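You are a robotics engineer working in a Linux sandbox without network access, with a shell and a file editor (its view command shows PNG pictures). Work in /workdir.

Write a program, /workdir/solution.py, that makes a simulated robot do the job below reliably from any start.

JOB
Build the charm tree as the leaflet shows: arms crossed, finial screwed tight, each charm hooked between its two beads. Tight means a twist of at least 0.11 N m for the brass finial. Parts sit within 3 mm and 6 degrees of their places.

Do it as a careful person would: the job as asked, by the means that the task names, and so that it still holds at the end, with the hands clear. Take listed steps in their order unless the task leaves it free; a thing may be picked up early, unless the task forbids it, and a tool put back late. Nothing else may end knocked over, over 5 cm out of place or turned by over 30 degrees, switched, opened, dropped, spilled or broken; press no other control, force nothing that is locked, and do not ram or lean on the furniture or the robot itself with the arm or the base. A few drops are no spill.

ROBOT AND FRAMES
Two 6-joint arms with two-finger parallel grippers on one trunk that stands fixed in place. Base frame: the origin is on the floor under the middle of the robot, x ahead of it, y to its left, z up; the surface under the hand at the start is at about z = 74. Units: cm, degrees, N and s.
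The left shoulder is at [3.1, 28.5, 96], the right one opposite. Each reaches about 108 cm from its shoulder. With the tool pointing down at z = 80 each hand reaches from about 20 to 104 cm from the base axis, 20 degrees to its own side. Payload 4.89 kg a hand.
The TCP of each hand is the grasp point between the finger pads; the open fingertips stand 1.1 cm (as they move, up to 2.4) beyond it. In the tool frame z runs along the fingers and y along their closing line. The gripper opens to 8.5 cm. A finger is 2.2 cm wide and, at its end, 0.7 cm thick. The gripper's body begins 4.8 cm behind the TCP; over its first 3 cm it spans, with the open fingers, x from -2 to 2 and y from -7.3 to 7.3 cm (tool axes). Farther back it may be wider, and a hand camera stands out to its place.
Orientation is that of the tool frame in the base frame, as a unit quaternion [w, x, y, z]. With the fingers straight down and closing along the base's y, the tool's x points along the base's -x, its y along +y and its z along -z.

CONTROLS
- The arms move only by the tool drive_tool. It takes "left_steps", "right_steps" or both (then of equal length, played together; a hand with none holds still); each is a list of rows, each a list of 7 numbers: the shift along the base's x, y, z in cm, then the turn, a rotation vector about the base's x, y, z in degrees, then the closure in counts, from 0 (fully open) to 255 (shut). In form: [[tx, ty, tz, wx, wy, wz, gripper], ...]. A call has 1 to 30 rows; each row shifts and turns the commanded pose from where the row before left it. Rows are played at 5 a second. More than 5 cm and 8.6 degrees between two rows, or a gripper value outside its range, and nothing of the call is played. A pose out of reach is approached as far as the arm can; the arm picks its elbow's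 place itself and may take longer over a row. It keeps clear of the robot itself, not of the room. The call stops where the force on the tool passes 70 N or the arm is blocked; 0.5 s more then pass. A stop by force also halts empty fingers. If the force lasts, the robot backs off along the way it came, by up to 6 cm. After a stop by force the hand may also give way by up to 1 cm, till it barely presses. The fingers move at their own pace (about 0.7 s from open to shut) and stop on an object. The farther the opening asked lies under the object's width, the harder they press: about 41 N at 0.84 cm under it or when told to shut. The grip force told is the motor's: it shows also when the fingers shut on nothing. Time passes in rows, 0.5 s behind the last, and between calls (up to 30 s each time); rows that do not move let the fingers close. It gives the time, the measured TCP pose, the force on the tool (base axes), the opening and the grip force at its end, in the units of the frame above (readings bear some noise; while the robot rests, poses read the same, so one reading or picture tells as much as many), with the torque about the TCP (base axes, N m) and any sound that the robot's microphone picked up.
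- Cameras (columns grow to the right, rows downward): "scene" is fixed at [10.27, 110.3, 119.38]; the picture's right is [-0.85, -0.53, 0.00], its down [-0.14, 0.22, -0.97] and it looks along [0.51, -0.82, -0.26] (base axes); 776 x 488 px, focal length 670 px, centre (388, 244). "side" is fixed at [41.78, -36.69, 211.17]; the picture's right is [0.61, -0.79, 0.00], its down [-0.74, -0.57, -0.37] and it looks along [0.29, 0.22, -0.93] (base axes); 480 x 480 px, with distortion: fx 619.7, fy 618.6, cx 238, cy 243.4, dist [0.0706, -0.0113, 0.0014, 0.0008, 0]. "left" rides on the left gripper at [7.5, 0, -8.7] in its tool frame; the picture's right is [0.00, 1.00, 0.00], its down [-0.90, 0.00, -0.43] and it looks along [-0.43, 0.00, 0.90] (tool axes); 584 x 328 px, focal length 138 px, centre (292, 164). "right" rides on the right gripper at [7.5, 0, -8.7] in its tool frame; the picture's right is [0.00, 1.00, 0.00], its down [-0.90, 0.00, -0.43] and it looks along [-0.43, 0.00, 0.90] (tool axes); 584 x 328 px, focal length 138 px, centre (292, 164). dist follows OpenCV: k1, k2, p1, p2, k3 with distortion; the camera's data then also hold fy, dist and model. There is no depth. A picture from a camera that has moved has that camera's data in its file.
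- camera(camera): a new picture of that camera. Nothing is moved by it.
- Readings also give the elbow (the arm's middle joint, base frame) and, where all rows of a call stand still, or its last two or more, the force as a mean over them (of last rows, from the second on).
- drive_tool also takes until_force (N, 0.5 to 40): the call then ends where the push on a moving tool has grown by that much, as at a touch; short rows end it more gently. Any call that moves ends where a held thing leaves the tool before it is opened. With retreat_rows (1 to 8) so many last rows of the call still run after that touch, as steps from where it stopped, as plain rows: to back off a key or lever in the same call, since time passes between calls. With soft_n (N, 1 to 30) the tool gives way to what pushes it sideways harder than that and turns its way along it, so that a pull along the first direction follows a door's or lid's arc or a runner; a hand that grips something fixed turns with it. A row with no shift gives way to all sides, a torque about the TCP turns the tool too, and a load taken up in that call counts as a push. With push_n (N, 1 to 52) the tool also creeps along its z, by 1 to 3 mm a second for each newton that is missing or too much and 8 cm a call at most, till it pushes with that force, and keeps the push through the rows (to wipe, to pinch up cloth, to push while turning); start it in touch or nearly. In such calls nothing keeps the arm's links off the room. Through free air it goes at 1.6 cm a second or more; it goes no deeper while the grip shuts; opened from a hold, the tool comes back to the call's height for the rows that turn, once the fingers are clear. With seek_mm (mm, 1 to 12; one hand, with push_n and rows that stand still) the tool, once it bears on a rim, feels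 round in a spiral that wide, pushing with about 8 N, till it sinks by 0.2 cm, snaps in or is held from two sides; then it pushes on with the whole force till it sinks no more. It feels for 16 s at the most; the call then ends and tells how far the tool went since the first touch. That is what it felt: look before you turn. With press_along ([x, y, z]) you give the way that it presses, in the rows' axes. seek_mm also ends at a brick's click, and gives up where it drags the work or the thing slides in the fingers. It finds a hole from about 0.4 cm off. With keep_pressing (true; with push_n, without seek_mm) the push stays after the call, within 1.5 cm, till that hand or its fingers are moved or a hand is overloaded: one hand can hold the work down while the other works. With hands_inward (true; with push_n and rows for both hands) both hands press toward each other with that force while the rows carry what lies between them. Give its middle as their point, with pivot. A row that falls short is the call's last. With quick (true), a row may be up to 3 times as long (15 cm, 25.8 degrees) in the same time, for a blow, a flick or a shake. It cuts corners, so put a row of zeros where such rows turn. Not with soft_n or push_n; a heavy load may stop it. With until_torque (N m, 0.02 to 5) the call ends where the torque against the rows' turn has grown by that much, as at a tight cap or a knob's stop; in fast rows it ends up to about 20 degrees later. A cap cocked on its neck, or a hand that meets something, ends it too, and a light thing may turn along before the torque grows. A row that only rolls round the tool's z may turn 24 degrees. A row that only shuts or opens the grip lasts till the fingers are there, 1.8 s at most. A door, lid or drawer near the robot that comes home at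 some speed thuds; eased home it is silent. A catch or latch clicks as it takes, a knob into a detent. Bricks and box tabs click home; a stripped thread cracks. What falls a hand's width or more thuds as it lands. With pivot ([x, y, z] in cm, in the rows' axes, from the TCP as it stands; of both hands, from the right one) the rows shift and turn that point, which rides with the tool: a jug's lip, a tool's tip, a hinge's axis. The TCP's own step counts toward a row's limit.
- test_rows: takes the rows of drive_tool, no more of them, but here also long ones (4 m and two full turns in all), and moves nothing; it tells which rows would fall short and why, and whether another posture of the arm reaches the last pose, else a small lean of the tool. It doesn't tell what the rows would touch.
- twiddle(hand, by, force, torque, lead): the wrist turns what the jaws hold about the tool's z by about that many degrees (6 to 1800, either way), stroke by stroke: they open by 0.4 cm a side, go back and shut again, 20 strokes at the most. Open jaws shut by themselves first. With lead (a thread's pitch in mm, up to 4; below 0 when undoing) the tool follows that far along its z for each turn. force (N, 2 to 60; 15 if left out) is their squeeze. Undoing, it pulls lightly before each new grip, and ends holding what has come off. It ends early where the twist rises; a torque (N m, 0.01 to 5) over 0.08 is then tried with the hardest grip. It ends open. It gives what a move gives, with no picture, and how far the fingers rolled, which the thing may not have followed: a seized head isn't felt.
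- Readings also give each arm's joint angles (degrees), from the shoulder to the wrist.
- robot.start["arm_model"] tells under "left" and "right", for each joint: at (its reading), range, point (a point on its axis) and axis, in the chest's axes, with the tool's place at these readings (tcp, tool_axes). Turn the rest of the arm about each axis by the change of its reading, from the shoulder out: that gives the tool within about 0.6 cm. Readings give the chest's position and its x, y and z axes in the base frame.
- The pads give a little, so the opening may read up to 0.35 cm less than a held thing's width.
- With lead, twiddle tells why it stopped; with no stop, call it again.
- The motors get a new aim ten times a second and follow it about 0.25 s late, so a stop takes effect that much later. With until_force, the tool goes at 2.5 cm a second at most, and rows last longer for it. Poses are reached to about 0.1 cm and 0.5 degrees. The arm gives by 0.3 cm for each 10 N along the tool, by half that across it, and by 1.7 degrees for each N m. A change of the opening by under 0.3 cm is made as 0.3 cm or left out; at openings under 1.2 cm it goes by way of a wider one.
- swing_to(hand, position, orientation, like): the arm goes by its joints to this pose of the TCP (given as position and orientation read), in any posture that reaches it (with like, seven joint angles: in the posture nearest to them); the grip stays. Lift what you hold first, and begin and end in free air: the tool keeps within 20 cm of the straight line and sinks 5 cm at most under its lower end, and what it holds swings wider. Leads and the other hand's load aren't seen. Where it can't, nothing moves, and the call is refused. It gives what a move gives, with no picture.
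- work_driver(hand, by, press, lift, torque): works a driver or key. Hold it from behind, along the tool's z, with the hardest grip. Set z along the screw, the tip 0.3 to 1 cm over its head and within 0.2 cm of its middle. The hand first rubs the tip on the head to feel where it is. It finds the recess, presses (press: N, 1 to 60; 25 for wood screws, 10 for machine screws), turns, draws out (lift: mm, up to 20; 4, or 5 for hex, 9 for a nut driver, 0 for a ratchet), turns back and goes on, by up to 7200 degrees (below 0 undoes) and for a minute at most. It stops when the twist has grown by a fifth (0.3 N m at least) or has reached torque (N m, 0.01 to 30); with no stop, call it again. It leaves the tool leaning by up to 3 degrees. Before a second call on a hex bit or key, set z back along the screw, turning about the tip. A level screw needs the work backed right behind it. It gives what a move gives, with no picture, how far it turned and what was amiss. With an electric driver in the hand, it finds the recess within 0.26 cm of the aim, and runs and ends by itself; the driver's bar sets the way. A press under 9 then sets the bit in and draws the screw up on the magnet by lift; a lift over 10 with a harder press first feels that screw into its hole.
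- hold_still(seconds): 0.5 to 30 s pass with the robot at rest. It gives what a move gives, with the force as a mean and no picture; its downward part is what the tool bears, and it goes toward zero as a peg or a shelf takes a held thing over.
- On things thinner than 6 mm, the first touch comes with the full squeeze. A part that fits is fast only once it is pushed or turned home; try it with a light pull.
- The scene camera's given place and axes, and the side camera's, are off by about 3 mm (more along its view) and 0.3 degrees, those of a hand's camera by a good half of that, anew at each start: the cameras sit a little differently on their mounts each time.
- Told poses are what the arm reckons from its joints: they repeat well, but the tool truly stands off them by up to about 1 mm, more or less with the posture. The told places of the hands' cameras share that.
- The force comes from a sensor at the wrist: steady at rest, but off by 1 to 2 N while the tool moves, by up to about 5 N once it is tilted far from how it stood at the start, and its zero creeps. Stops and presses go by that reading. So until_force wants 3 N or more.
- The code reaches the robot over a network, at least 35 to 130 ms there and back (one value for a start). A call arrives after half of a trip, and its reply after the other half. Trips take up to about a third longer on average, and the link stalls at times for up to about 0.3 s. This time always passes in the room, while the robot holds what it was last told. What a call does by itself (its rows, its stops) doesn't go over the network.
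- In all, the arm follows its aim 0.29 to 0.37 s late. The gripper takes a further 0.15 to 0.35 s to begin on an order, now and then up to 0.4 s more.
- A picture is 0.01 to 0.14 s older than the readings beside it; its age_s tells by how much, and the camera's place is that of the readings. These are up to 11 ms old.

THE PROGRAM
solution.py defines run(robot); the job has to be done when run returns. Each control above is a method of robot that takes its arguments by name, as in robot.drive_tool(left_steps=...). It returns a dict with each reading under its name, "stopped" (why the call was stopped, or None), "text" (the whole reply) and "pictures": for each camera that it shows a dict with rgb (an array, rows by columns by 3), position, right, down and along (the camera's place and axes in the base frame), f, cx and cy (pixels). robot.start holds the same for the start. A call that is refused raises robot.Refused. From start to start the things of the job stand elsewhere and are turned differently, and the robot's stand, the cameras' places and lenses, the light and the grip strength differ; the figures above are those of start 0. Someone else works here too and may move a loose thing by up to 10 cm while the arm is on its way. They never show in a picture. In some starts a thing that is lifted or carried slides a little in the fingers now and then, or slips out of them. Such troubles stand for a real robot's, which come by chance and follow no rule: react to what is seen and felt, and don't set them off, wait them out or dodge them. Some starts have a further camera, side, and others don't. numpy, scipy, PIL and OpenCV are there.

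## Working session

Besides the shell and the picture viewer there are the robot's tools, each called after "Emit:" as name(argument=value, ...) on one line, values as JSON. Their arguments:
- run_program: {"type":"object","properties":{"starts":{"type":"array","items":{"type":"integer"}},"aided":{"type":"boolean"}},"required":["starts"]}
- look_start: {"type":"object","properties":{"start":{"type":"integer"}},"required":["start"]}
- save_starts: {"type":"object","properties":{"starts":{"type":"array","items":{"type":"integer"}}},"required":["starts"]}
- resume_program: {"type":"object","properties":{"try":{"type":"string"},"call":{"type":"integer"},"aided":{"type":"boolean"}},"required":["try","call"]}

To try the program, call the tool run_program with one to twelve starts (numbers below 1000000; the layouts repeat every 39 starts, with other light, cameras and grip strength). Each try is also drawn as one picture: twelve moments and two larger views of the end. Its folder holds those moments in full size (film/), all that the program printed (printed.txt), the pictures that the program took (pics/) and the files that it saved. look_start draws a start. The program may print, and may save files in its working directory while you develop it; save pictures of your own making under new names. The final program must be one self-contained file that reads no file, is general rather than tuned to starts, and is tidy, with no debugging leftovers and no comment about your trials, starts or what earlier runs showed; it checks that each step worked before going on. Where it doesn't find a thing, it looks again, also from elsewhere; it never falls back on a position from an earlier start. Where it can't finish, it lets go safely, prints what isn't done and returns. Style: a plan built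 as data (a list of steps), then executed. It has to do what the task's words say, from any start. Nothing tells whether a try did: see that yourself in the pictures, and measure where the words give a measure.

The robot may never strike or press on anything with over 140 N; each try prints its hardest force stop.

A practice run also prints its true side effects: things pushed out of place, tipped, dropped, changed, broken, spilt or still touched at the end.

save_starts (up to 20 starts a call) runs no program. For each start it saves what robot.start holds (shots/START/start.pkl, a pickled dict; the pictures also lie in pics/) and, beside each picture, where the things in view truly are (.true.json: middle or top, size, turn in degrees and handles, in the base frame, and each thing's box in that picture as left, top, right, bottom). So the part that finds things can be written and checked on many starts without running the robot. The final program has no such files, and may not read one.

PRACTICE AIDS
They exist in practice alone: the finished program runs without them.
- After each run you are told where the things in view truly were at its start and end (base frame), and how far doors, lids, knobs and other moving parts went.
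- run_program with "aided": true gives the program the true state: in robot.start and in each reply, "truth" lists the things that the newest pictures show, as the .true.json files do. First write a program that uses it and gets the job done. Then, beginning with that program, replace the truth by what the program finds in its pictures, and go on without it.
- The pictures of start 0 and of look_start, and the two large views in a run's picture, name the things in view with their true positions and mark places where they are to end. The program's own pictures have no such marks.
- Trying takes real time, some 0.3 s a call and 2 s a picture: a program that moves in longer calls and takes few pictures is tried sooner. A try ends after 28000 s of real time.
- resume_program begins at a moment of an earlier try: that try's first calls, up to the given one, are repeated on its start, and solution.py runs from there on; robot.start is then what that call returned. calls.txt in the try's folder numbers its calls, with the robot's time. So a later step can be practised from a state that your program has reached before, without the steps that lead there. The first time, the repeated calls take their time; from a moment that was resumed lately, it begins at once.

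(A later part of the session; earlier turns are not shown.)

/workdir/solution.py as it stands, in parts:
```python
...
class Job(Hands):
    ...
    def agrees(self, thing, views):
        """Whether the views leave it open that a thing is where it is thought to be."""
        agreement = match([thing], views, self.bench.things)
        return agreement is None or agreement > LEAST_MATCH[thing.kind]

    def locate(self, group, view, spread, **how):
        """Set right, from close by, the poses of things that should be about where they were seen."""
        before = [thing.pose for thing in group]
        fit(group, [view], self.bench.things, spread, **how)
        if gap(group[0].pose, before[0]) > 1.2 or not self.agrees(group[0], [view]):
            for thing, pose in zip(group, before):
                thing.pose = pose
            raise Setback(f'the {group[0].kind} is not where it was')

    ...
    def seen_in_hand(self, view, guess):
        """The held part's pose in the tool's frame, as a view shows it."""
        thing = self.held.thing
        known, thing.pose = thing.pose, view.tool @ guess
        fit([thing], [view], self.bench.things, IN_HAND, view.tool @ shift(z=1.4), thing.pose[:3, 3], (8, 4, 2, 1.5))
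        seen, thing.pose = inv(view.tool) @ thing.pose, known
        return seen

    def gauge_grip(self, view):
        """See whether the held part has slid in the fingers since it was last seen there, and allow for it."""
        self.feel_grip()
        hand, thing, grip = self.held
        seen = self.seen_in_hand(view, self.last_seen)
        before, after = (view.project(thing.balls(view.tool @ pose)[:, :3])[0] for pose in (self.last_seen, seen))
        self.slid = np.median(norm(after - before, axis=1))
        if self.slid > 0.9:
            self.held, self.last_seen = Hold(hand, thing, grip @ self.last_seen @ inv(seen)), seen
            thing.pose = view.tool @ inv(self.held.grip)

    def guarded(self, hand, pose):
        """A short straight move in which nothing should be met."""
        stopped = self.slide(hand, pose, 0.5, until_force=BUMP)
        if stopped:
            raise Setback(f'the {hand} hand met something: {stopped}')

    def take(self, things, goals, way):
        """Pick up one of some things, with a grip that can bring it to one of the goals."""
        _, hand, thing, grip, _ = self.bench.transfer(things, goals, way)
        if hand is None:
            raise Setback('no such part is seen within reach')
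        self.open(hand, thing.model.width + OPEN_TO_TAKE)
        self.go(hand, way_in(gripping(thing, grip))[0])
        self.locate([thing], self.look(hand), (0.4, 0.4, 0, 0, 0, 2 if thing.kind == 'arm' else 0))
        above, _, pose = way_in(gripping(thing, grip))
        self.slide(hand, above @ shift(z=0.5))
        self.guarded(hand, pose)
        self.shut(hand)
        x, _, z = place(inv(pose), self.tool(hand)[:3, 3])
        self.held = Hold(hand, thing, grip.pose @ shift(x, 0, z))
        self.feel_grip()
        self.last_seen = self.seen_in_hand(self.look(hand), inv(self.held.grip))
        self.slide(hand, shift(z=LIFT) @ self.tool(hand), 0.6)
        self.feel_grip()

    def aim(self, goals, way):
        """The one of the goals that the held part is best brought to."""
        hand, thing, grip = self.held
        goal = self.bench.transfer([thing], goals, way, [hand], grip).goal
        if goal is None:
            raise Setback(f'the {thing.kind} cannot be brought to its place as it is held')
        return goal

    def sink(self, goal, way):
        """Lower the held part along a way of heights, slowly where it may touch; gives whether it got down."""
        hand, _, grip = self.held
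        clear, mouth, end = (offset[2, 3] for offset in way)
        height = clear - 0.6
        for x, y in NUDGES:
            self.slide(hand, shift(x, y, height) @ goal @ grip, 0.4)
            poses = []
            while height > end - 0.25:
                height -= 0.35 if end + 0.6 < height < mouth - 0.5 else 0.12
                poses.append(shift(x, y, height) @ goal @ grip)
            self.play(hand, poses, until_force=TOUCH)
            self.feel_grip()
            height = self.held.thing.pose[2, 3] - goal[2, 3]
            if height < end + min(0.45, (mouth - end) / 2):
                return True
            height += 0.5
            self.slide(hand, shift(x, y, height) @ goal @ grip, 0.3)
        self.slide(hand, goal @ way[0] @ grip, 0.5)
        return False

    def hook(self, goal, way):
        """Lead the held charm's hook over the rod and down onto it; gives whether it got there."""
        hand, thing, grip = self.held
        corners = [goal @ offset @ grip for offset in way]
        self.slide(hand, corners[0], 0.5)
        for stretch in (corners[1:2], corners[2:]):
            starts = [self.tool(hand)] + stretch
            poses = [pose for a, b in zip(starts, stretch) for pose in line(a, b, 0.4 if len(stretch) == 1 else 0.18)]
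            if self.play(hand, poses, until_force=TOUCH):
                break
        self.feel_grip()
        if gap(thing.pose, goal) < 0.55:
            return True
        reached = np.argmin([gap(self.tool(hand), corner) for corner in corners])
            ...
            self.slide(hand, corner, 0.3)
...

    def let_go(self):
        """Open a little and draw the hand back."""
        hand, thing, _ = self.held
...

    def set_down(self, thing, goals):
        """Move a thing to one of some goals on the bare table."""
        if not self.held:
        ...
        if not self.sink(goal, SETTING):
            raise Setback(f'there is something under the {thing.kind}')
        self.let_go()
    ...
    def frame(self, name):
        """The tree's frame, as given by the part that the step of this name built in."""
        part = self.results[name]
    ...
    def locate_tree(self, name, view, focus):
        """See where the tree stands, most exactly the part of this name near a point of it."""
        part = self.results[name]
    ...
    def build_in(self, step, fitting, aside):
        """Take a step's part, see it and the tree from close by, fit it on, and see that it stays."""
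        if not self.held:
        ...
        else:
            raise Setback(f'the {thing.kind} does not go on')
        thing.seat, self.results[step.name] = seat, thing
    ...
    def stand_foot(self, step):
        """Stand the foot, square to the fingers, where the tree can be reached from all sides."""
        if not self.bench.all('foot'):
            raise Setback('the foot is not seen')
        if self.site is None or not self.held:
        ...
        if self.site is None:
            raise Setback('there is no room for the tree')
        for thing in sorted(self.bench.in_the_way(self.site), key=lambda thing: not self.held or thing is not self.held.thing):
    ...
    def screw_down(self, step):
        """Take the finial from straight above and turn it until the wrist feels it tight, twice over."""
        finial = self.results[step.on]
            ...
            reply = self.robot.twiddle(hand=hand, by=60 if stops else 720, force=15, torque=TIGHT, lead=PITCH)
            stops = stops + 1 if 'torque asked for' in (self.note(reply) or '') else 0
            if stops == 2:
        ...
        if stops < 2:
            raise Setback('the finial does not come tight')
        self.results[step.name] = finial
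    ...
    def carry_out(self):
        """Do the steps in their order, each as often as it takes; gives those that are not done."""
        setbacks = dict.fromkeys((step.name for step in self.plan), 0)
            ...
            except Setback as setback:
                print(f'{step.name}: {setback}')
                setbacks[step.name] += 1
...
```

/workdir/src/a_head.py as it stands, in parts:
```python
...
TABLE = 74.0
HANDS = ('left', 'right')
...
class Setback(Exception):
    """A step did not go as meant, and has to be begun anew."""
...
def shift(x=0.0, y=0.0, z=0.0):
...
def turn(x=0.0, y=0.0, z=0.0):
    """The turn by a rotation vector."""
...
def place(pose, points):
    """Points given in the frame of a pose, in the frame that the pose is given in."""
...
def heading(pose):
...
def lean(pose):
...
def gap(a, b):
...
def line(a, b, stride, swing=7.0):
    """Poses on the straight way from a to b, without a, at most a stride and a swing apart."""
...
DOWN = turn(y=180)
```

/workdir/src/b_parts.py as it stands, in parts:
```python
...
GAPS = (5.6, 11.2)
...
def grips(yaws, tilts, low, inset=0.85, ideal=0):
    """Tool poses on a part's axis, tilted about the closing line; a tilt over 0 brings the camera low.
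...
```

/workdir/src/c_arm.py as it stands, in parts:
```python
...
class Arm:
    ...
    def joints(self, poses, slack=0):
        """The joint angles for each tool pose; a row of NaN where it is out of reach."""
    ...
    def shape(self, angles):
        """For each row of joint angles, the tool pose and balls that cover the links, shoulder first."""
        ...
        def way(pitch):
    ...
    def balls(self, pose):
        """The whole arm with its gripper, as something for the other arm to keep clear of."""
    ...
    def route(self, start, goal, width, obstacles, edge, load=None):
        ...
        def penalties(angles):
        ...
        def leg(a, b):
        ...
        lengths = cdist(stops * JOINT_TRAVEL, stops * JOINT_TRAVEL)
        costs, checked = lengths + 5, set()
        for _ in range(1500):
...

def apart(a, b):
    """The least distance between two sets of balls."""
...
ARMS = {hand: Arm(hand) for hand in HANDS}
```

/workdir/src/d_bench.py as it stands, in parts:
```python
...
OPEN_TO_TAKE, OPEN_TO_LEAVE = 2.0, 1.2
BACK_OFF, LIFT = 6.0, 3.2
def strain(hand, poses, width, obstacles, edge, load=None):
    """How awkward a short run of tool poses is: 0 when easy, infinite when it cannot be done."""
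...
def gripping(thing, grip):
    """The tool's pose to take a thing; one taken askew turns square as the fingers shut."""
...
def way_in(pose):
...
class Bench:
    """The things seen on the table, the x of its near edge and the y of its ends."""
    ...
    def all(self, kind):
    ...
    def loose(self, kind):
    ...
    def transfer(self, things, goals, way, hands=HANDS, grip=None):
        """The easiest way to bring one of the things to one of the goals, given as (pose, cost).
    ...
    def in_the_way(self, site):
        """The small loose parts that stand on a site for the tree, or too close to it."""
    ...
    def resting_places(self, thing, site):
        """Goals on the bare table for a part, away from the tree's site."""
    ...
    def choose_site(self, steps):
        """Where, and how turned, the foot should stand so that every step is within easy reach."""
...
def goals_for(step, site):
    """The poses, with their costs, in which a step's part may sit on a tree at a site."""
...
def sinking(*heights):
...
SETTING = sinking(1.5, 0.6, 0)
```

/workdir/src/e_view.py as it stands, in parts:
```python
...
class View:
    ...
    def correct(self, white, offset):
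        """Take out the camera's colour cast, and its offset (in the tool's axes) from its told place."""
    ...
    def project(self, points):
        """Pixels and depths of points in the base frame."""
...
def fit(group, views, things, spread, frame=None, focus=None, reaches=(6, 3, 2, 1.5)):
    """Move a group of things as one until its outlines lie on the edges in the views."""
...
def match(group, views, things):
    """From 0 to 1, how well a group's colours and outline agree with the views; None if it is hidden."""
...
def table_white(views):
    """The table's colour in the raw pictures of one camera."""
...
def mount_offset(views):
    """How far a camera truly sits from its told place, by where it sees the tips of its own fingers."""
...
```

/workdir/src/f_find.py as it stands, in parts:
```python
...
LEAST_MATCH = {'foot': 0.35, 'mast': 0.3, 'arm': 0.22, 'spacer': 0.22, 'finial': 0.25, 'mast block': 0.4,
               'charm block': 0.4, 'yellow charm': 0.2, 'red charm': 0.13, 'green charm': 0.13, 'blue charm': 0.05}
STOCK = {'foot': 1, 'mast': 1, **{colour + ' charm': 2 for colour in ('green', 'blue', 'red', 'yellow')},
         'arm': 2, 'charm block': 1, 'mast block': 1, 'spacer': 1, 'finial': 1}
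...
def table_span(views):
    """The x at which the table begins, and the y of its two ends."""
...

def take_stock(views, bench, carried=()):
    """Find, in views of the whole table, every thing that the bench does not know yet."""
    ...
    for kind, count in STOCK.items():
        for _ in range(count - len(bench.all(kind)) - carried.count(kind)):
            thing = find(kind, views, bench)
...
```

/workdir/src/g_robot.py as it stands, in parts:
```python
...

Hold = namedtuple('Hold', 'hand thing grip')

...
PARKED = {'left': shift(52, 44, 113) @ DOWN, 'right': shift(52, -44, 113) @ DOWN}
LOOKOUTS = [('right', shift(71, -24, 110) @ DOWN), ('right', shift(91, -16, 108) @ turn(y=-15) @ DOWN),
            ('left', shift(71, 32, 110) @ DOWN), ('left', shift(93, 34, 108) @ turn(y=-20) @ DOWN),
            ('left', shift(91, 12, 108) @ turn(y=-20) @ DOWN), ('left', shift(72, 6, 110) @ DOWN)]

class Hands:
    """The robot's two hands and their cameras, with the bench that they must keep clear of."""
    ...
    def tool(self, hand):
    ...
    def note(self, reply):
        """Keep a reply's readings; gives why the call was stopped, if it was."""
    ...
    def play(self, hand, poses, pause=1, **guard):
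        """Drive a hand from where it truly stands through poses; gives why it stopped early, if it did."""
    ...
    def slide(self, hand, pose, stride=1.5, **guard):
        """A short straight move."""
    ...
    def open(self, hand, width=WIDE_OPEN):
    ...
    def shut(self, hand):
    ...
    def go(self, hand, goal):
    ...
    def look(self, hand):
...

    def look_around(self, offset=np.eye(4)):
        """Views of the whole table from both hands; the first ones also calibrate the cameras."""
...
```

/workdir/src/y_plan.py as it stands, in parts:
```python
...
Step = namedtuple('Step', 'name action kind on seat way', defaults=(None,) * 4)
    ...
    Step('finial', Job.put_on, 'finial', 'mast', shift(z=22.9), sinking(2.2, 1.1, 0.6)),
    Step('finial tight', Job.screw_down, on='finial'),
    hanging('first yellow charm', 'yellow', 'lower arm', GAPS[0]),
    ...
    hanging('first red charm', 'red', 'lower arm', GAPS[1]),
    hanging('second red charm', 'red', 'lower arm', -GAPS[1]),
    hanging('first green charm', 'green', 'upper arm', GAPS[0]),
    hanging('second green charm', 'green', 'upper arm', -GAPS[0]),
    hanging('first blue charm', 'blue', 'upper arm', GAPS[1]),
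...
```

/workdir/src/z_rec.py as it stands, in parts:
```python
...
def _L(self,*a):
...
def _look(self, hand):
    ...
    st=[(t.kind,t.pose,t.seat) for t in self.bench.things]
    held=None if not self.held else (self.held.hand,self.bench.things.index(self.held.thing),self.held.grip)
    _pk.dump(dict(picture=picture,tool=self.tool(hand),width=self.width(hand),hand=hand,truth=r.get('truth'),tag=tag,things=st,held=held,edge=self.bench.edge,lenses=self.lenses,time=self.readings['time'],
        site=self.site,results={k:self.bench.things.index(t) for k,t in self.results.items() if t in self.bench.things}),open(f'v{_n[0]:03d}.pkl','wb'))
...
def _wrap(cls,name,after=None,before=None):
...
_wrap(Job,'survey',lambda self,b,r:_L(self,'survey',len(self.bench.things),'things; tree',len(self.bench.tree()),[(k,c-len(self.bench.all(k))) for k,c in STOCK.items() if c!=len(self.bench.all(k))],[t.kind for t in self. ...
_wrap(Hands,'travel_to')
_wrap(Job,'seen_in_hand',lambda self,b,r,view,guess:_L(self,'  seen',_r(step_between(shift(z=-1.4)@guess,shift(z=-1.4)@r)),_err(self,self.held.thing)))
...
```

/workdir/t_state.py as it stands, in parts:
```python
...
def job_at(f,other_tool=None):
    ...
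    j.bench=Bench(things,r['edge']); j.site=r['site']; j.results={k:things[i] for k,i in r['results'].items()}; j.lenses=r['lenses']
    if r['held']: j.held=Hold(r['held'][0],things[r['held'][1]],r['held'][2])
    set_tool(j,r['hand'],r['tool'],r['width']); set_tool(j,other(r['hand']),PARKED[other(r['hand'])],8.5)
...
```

```bash
cd /workdir && python3 - <<'EOF'
p='/workdir/src/c_arm.py'; s=open(p).read()
a=s.index('        costs, checked = lengths + 5, set()'); b=s.index('def apart(')
s=s[:a]+'''        costs, checked, best, best_cost = lengths + 5, set(), None, np.inf
        for effort in range(1500):
            (_, least, *_), before = dijkstra(costs, indices=0, return_predecessors=True)
            if least + effort / 8 >= best_cost:
                break
            path = [1]
            while path[0]:
                path.insert(0, before[path[0]])
            pairs = list(zip(path, path[1:]))
            for pair in set(pairs) - checked:
                costs[pair] += penalties(leg(*pair)).sum()
            checked.update(pairs)
            if sum(costs[pair] for pair in pairs) < best_cost:
                best, best_cost = pairs, sum(costs[pair] for pair in pairs)
        return best and [self.shape(leg(*pair))[0] for pair in best]


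'''+s[b:]
open(p,'w').write(s)

p='/workdir/src/g_robot.py'; s=open(p).read()
a=s.index('LOOKOUTS = '); b=s.index('class Hands')
s=s[:a]+'''LOOKOUTS = [('right', 71, -24, 110, 0), ('right', 91, -16, 108, 15), ('left', 71, 32, 110, 0),
            ('left', 93, 34, 108, 20), ('left', 91, 12, 108, 20), ('left', 72, 6, 110, 0)]
FURTHER_LOOKOUTS = [('left', 82, 20, 108, 5), ('left', 84, 52, 108, 5), ('left', 63, 18, 108, -10),
                    ('right', 78, -6, 109, 5), ('right', 84, -42, 108, 5), ('right', 63, -12, 108, -10)]


'''+s[b:]
a=s.index('    def look_around(')
s=s[:a]+'''    def look_around(self, lookouts):
        """Views from (hand, x, y, z, tilt) with open fingers; the first ones also calibrate the cameras."""
        views = {hand: [] for hand in HANDS}
        for hand, x, y, z, tilt in lookouts:
            self.go(hand, shift(x, y, z) @ turn(y=-tilt) @ DOWN)
            self.open(hand)
            views[hand].append(self.look(hand))
        for hand in set(HANDS) - set(self.lenses):
            white = table_white(views[hand])
            offset = mount_offset([view.correct(white, np.zeros(3)) for view in views[hand]])
            self.lenses[hand] = white, offset
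            for view in views[hand]:
                view.correct(1, offset)
        return views['left'] + views['right']
'''
s=s.replace("Hold = namedtuple('Hold', 'hand thing grip')","Hold = namedtuple('Hold', 'hand thing grip origin seen')")
open(p,'w').write(s)
p='/workdir/src/f_find.py'; s=open(p).read()
s=s.replace("def take_stock(views, bench, carried=()):","def take_stock(views, bench):").replace(" - carried.count(kind))",")")
open(p,'w').write(s)
EOF
cat > src/h_job.py <<'EOF'


# ---------------------------------------------------------------------------------------------------
# The job: taking a part, bringing it to its place, and checking it there
# ---------------------------------------------------------------------------------------------------

IN_HAND = (0.25, 0.03, 0.25, 0.3, 2, 0.3)
AS_A_TREE = (0.4, 0.4, 0, 0.15, 0.15, 1.0)
NUDGES = [(0, 0), (0.2, 0), (-0.2, 0), (0.1, 0.18), (-0.1, -0.18), (-0.1, 0.18), (0.1, -0.18), (0.4, 0), (-0.4, 0),
          (0.3, 0.18), (-0.3, -0.18), (-0.3, 0.18), (0.3, -0.18)]
TOUCH, BUMP = 4.0, 8.0
TIGHT, PITCH = 0.2, 1.0
TRIES = 5


class Job(Hands):
    """The actions that a plan's steps can name; each raises Setback where it does not work out."""

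    def __init__(self, robot, plan):
        super().__init__(robot)
        self.plan, self.site, self.results = plan, None, {}

    def survey(self):
        """Look over the whole table: keep what still stands on the tree, and find all else anew."""
        known, views = self.bench.things, self.look_around(LOOKOUTS)
        tree = self.bench.tree()
        if tree:
            fit(tree, views, known, AS_A_TREE)
        self.bench = Bench([thing for thing in tree if self.agrees(thing, views)], *table_span(views))
        take_stock(views, self.bench)
        if len(self.bench.things) < sum(STOCK.values()):
            take_stock(views + self.look_around(FURTHER_LOOKOUTS), self.bench)

    def agrees(self, thing, views):
        """Whether the views leave it open that a thing is where it is thought to be."""
        agreement = match([thing], views, self.bench.things)
        return agreement is None or agreement > LEAST_MATCH[thing.kind]

    def locate(self, group, view, spread, **how):
        """Set right, from close by, the poses of things that should be about where they were seen."""
        before = [thing.pose for thing in group]
        fit(group, [view], self.bench.things, spread, **how)
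        if gap(group[0].pose, before[0]) > 1.2 or not self.agrees(group[0], [view]):
            for thing, pose in zip(group, before):
                thing.pose = pose
            raise Setback(f'the {group[0].kind} is not where it should be')

    def locate_loose(self, thing, view):
        turning = 2 if thing.kind == 'arm' or lean(thing.pose) > 45 else 0
        self.locate([thing], view, (0.4, 0.4, 0, 0, 0, turning))

    def frame(self, name):
        """The tree's frame, as given by the part that the step of this name built in."""
        part = self.results[name]
        return part.pose @ inv(part.seat)

    def locate_tree(self, name, view, focus):
        """See where the tree stands, most exactly the part of this name near a point of it."""
        part = self.results[name]
        tree = [part] + [thing for thing in self.bench.tree() if thing is not part]
        self.locate(tree, view, AS_A_TREE, frame=shift(*focus), focus=focus)
        if part.kind == 'arm':
            self.locate([part], view, (0.2, 0.2, 0.05, 0, 0.7, 1.5), frame=part.pose @ shift(z=0.7), focus=focus,
                        reaches=(3, 1.5))

    def has_grip(self):
        return abs(self.width(self.held.hand) - self.held.thing.model.width) < 0.4

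    def feel_grip(self):
        if not self.has_grip():
            raise Setback(f'the {self.held.thing.kind} is not rightly in the fingers')

    def seen_in_hand(self, view, guess):
        """The held part's pose in the tool's frame, as a view shows it."""
        thing = self.held.thing
        known, thing.pose = thing.pose, view.tool @ guess
        fit([thing], [view], self.bench.things, IN_HAND, view.tool @ shift(z=1.4), thing.pose[:3, 3], (8, 4, 2, 1.5))
        seen, thing.pose = inv(view.tool) @ thing.pose, known
        return seen

    def gauge_grip(self, view):
        """See whether the held part has slid in the fingers since it was last seen there, and allow for it."""
        self.feel_grip()
        _, thing, grip, _, earlier = self.held
        seen = self.seen_in_hand(view, earlier)
        before, after = (view.project(thing.balls(view.tool @ pose)[:, :3])[0] for pose in (earlier, seen))
        self.slid = np.median(norm(after - before, axis=1))
        if self.slid > 0.9:
            self.held = self.held._replace(grip=grip @ earlier @ inv(seen), seen=seen)
            thing.pose = view.tool @ inv(self.held.grip)

    def guarded(self, hand, pose):
        """A short straight move in which nothing should be met."""
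        stopped = self.slide(hand, pose, 0.5, until_force=BUMP)
        if stopped:
            raise Setback(f'the {hand} hand met something')

    def take(self, things, goals, way):
        """Pick up one of some things, with a grip that can bring it to one of the goals."""
        _, hand, thing, grip, _ = self.bench.transfer(things, goals, way)
        if hand is None:
            raise Setback('no such part is seen within reach')
        self.open(hand, thing.model.width + OPEN_TO_TAKE)
        self.go(hand, way_in(gripping(thing, grip))[0])
        self.locate_loose(thing, self.look(hand))
        above, _, pose = way_in(gripping(thing, grip))
        self.slide(hand, above @ shift(z=0.5))
        self.guarded(hand, pose)
        origin = thing.pose
        self.locate_loose(thing, self.look(hand))
        if gap(thing.pose, origin) > 0.5:
            raise Setback(f'the {thing.kind} has moved')
        self.shut(hand)
        x, _, z = place(inv(pose), self.tool(hand)[:3, 3])
        grip = grip.pose @ shift(x, 0, z)
        self.held = Hold(hand, thing, grip, self.tool(hand) @ inv(grip), None)
        self.feel_grip()
        self.held = self.held._replace(seen=self.seen_in_hand(self.look(hand), inv(grip)))
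        self.slide(hand, shift(z=LIFT) @ self.tool(hand), 0.6)
        self.feel_grip()

    def aim(self, goals, way):
        """The one of the goals that the held part is best brought to."""
        hand, thing, grip, *_ = self.held
        goal = self.bench.transfer([thing], goals, way, [hand], grip).goal
        if goal is None:
            raise Setback(f'the {thing.kind} cannot be brought to its place as it is held')
        return goal

    def sink(self, goal, way):
        """Lower the held part along a way of heights, slowly where it may touch; gives whether it got down.

        Where it stands on a rim, it is lifted and tried a little to one side.
        """
        hand, thing, grip, *_ = self.held
        clear, mouth, end = (offset[2, 3] for offset in way)
        aside = (goal @ grip)[:3, 1]
        height = clear - 0.6
        for nudge in NUDGES:
            x, y, _ = nudge @ np.array([np.cross(aside, (0, 0, 1)), aside])
            self.slide(hand, shift(x, y, height) @ goal @ grip, 0.4)
            poses = []
            while height > end - 0.25:
                height -= 0.35 if end + 0.6 < height < mouth - 0.5 else 0.12
                poses.append(shift(x, y, height) @ goal @ grip)
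            self.play(hand, poses, until_force=TOUCH)
            self.feel_grip()
            height = thing.pose[2, 3] - goal[2, 3]
            if height < end + min(0.45, (mouth - end) / 2):
                return True
            height += 0.5
            self.slide(hand, shift(x, y, height) @ goal @ grip, 0.3)
        self.slide(hand, shift(z=clear) @ goal @ grip, 0.5)
        return False

    def hook(self, goal, way):
        """Lead the held charm's hook over the rod and down onto it; gives whether it got there."""
        hand, thing, grip, *_ = self.held
        corners = [goal @ offset @ grip for offset in way]
        for stretch, stride in ((corners[1:2], 0.4), (corners[2:], 0.18)):
            poses = [pose for a, b in zip([self.tool(hand)] + stretch, stretch) for pose in line(a, b, stride)]
            if self.play(hand, poses, until_force=TOUCH):
                break
        self.feel_grip()
        if gap(thing.pose, goal) < 0.65:
            return True
        reached = np.argmin([gap(self.tool(hand), corner) for corner in corners[:-1]])
        for corner in corners[reached::-1]:
            self.slide(hand, corner, 0.3)
        return False

    def let_go(self):
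        """Open a little and draw the hand back."""
        hand, thing, *_ = self.held
        self.open(hand, thing.model.width + OPEN_TO_LEAVE)
        self.guarded(hand, way_in(self.tool(hand))[0])

    def move_to(self, thing, goals):
        """Move a thing to one of some goals on the bare table."""
        self.take([thing], goals, SETTING)
        hand = self.held.hand
        goal = self.aim(goals, SETTING)
        self.go(hand, goal @ SETTING[0] @ self.held.grip)
        self.gauge_grip(self.look(hand))
        if not self.sink(goal, SETTING):
            raise Setback(f'there is something under the {thing.kind}')
        self.let_go()
        thing.pose = shift(*thing.pose[:2, 3], TABLE) @ turn(z=heading(thing.pose))
        self.locate_loose(thing, self.look(hand))

    def put_back(self):
        """Return the held part to where it was taken from."""
        hand, _, grip, origin, _ = self.held
        self.go(hand, shift(z=LIFT + 0.3) @ origin @ grip)
        self.gauge_grip(self.look(hand))
        self.sink(origin, sinking(LIFT + 0.3, 2.2, 0))
        self.let_go()

    def build_in(self, step, fitting, aside):
        """Take a step's part, see it and the tree from close by, fit it on, and see that it stays."""
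        self.take(self.bench.loose(step.kind), goals_for(step, self.frame(step.on)), step.way)
        hand, thing, *_ = self.held
        seat = inv(self.frame(step.on)) @ self.aim(goals_for(step, self.frame(step.on)), step.way)
        for _ in range(2):
            goal = self.frame(step.on) @ seat
            self.go(hand, goal @ step.way[0] @ self.held.grip @ shift(y=aside))
            view = self.look(hand)
            self.gauge_grip(view)
            self.locate_tree(step.on, view, (goal @ step.way[1])[:3, 3])
            goal = self.frame(step.on) @ seat
            self.slide(hand, goal @ step.way[0] @ self.held.grip, 0.7)
            if fitting(goal, step.way):
                break
        else:
            raise Setback(f'the {thing.kind} does not go on')
        thing.seat = seat @ step.way[-1] if thing.kind == 'finial' else seat
        self.results[step.name] = thing
        self.let_go()
        thing.pose = self.frame(step.on) @ thing.seat
        self.locate([thing], self.look(hand), (0.2, 0.2, 0.2, 0, 0, 0), reaches=(3, 1.5))
        thing.pose = self.frame(step.on) @ thing.seat

    def stand_foot(self, step):
        """Stand the foot, square to the fingers, where the tree can be reached from all sides."""
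        if not self.bench.all('foot'):
            raise Setback('the foot is not seen')
        self.site = self.bench.choose_site(self.plan)
        if self.site is None:
            raise Setback('there is no room for the tree')
        for thing in self.bench.in_the_way(self.site):
            self.move_to(thing, self.bench.resting_places(thing, self.site))
        foot = self.bench.all('foot')[0]
        self.move_to(foot, goals_for(step, self.site))
        foot.seat = turn(z=90 * round(heading(inv(self.site) @ foot.pose) / 90))
        self.results[step.name] = foot

    def put_on(self, step):
        self.build_in(step, self.sink, 0 if step.kind == 'mast' else 3.5)

    def hang(self, step):
        self.build_in(step, self.hook, 0)

    def screw_down(self, step):
        """Take the finial from straight above and turn it until the wrist feels it tight, twice over."""
        finial = self.results[step.on]
        width = finial.model.width + OPEN_TO_TAKE

        def effort(option):
            hand, pose = option[0], finial.pose @ option[1].pose
            cost = strain(hand, way_in(pose), width, self.bench.balls(), self.bench.edge)
            return cost + np.nan_to_num(abs(ARMS[hand].joints(pose)[0, 5])) / 90 + gap(self.tool(hand), pose) / 50

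        hand, grip = min(product(HANDS, grips(range(0, 360, 15), [0], 0.35)), key=effort)
        self.open(hand, width)
        self.go(hand, way_in(finial.pose @ grip.pose)[0])
        self.locate_tree(step.on, self.look(hand), finial.pose[:3, 3])
        above, _, pose = way_in(shift(*finial.pose[:3, 3]) @ turn(z=heading(finial.pose)) @ grip.pose)
        self.slide(hand, above @ shift(z=0.5))
        self.guarded(hand, pose)
        stops = 0
        for _ in range(7):
            reply = self.robot.twiddle(hand=hand, by=60 if stops else 720, force=15, torque=TIGHT, lead=PITCH)
            stops = stops + 1 if 'torque asked for' in (self.note(reply) or '') else 0
            if stops == 2:
                break
        self.guarded(hand, way_in(self.tool(hand))[0])
        if stops < 2:
            raise Setback('the finial does not come tight')
        finial.pose, finial.seat = self.frame(step.on) @ step.seat, step.seat
        self.locate_tree(step.on, self.look(hand), finial.pose[:3, 3])
        self.results[step.name] = finial

    def inspect(self, step):
        """Look over the finished tree; a part that is not seen in its place makes its step undone."""
        self.survey()
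        self.results[step.name] = self.results[step.on]

    def is_done(self, name):
        return self.results.get(name) in self.bench.tree()

    def recover(self):
        """After a setback: put back what is held, draw the hands back, and look over the table anew."""
        if self.held and self.has_grip():
            self.put_back()
        elif self.held:
            hand, thing, *_ = self.held
            self.bench.things.remove(thing)
            self.open(hand, max(self.width(hand), thing.model.width) + OPEN_TO_LEAVE)
        for hand in HANDS:
            if gap(self.tool(hand), PARKED[hand]) > 2:
                self.slide(hand, self.tool(hand) @ shift(z=-4), 0.5, until_force=BUMP)
        self.survey()

    def carry_out(self):
        """Do the steps in their order, each as often as it takes; gives those that are not done."""
        setbacks = dict.fromkeys((step.name for step in self.plan), 0)
        self.survey()
        while True:
            undone = [step for step in self.plan if not self.is_done(step.name)]
            step = next((step for step in undone if setbacks[step.name] < TRIES), None)
            if step is None or (step.on and not self.is_done(step.on)):
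                return undone
            try:
                step.action(self, step)
            except Setback as setback:
                print(f'{step.name}: {setback}')
                setbacks[step.name] += 1
                self.recover()
EOF
python3 - <<'EOF'
p='/workdir/src/y_plan.py'; s=open(p).read()
s=s.replace("Step('finial tight', Job.screw_down, on='finial')","Step('finial tight', Job.screw_down, on='finial', seat=shift(z=22.9))")
s=s.replace("-GAPS[1]),\n]","-GAPS[1]),\n    Step('inspection', Job.inspect, on='foot'),\n]")
open(p,'w').write(s)
p='/workdir/src/z_rec.py'; s=open(p).read()
s=s.replace("self.held.grip)\n    _pk","self.held.grip,self.held.origin,self.held.seen)\n    _pk")
s=s.replace("_wrap(Hands,'travel_to')","_wrap(Hands,'travel_to'); _wrap(Job,'guarded'); _wrap(Job,'feel_grip'); _wrap(Job,'put_back',lambda self,b,r:_L(self,'  put back'))")
open(p,'w').write(s)
p='/workdir/t_state.py'; s=open(p).read()
s=s.replace("r['held'][2])","r['held'][2],*(list(r['held'][3:])+[None,None])[:2])")
open(p,'w').write(s)
p='/workdir/t_find.py'; s=open(p).read()
open(p,'w').write(s)
EOF
OMP_NUM_THREADS=1 python3 t1.py | awk '{print $0}' | cut -c1-170 | grep -E " [1-9]\.[0-9]s|None"
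cat > t2.py <<'EOF'
from dev import *
for h,x,y,z,t in LOOKOUTS+FURTHER_LOOKOUTS: print(h,x,y,z,np.round(ARMS[h].joints(shift(x,y,z)@turn(y=-t)@DOWN)))
EOF
python3 t2.py; python3 build.py z_rec && python3 -c "import solution" && rm -f log.txt
```

```text
start9/v045.pkl first yellow charm 1.0s ('room 0.8', [(75, -13, 89), (74, -5, 106), (77, 14, 113), (77, 14, 94)])
start9/v053.pkl first red charm 7.3s ('room 1.0', [(69, -4, 89), (65, -12, 113), (73, 11, 113), (82, 19, 98), (77, 20, 94)])
start9/v075.pkl first blue charm 1.3s ('room 0.9', [(69, -13, 89), (73, -20, 98), (61, 4, 99)])
start24/v041.pkl first yellow charm 1.5s ('room 0.8', [(87, -17, 89), (87, -17, 99), (74, -1, 114), (70, 7, 105), (71, 6, 94)])
start24/v055.pkl first red charm 3.4s ('room 0.9', [(73, -15, 89), (74, -7, 106), (66, 0, 114), (67, 10, 102), (67, 10, 94)])
start4/v034.pkl first yellow charm 1.6s ('room 0.8', [(87, -20, 89), (86, -20, 100), (73, -4, 114), (71, 3, 108), (71, 3, 94)])
start4/v042.pkl first red charm 3.3s ('room 0.9', [(74, -18, 89), (74, -10, 105), (66, -2, 113), (67, 7, 104), (67, 7, 94)])
start4/v054.pkl second green charm 1.5s ('room 0.8', [(81, -19, 89), (81, -19, 92), (73, -11, 113), (66, 4, 114), (74, 3, 99)])
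right 71 -24 110 [[ 4. 23. 68. 91. 90.  4.]]
right 91 -16 108 [[ 9. 52. 28. 95. 92.  9.]]
left 71 32 110 [[-3. 21. 71. 92. 90. -3.]]
left 93 34 108 [[ -4.  44.  45. 109.  89.  -4.]]
left 91 12 108 [[ 12.  51.  33. 103.  94.  11.]]
left 72 6 110 [[18. 36. 48. 84. 90. 18.]]
left 82 20 108 [[ 7. 39. 48. 92. 91.  7.]]
left 84 52 108 [[-18.  38.  49.  92.  88. -18.]]
left 63 18 108 [[10. 21. 72. 83. 88. 10.]]
right 78 -6 109 [[17. 42. 41. 88. 91. 17.]]
right 84 -42 108 [[-10.  37.  51.  93.  89. -10.]]
right 63 -12 108 [[15. 25. 67. 82. 87. 15.]]
```

```bash
cd /workdir; ls; wc -l src/*
```

```text
body.py
build.py
dev.py
edges.json
explib.py
keep
lib.py
pics
runs
shots
show.py
solution.py
src
start0
study.py
t1.py
t2.py
t_bias.py
t_cal.py
t_find.py
t_fing.py
t_moves.py
t_ov.py
t_replay.py
t_scores.py
t_show.py
t_state.py
t_truth.py
tools.py
v
   87 src/a_head.py
  172 src/b_parts.py
  184 src/c_arm.py
  172 src/d_bench.py
  258 src/e_view.py
  135 src/f_find.py
  120 src/g_robot.py
  308 src/h_job.py
   44 src/y_plan.py
   73 src/z_rec.py
    6 src/z_survey.py
 1559 total
```

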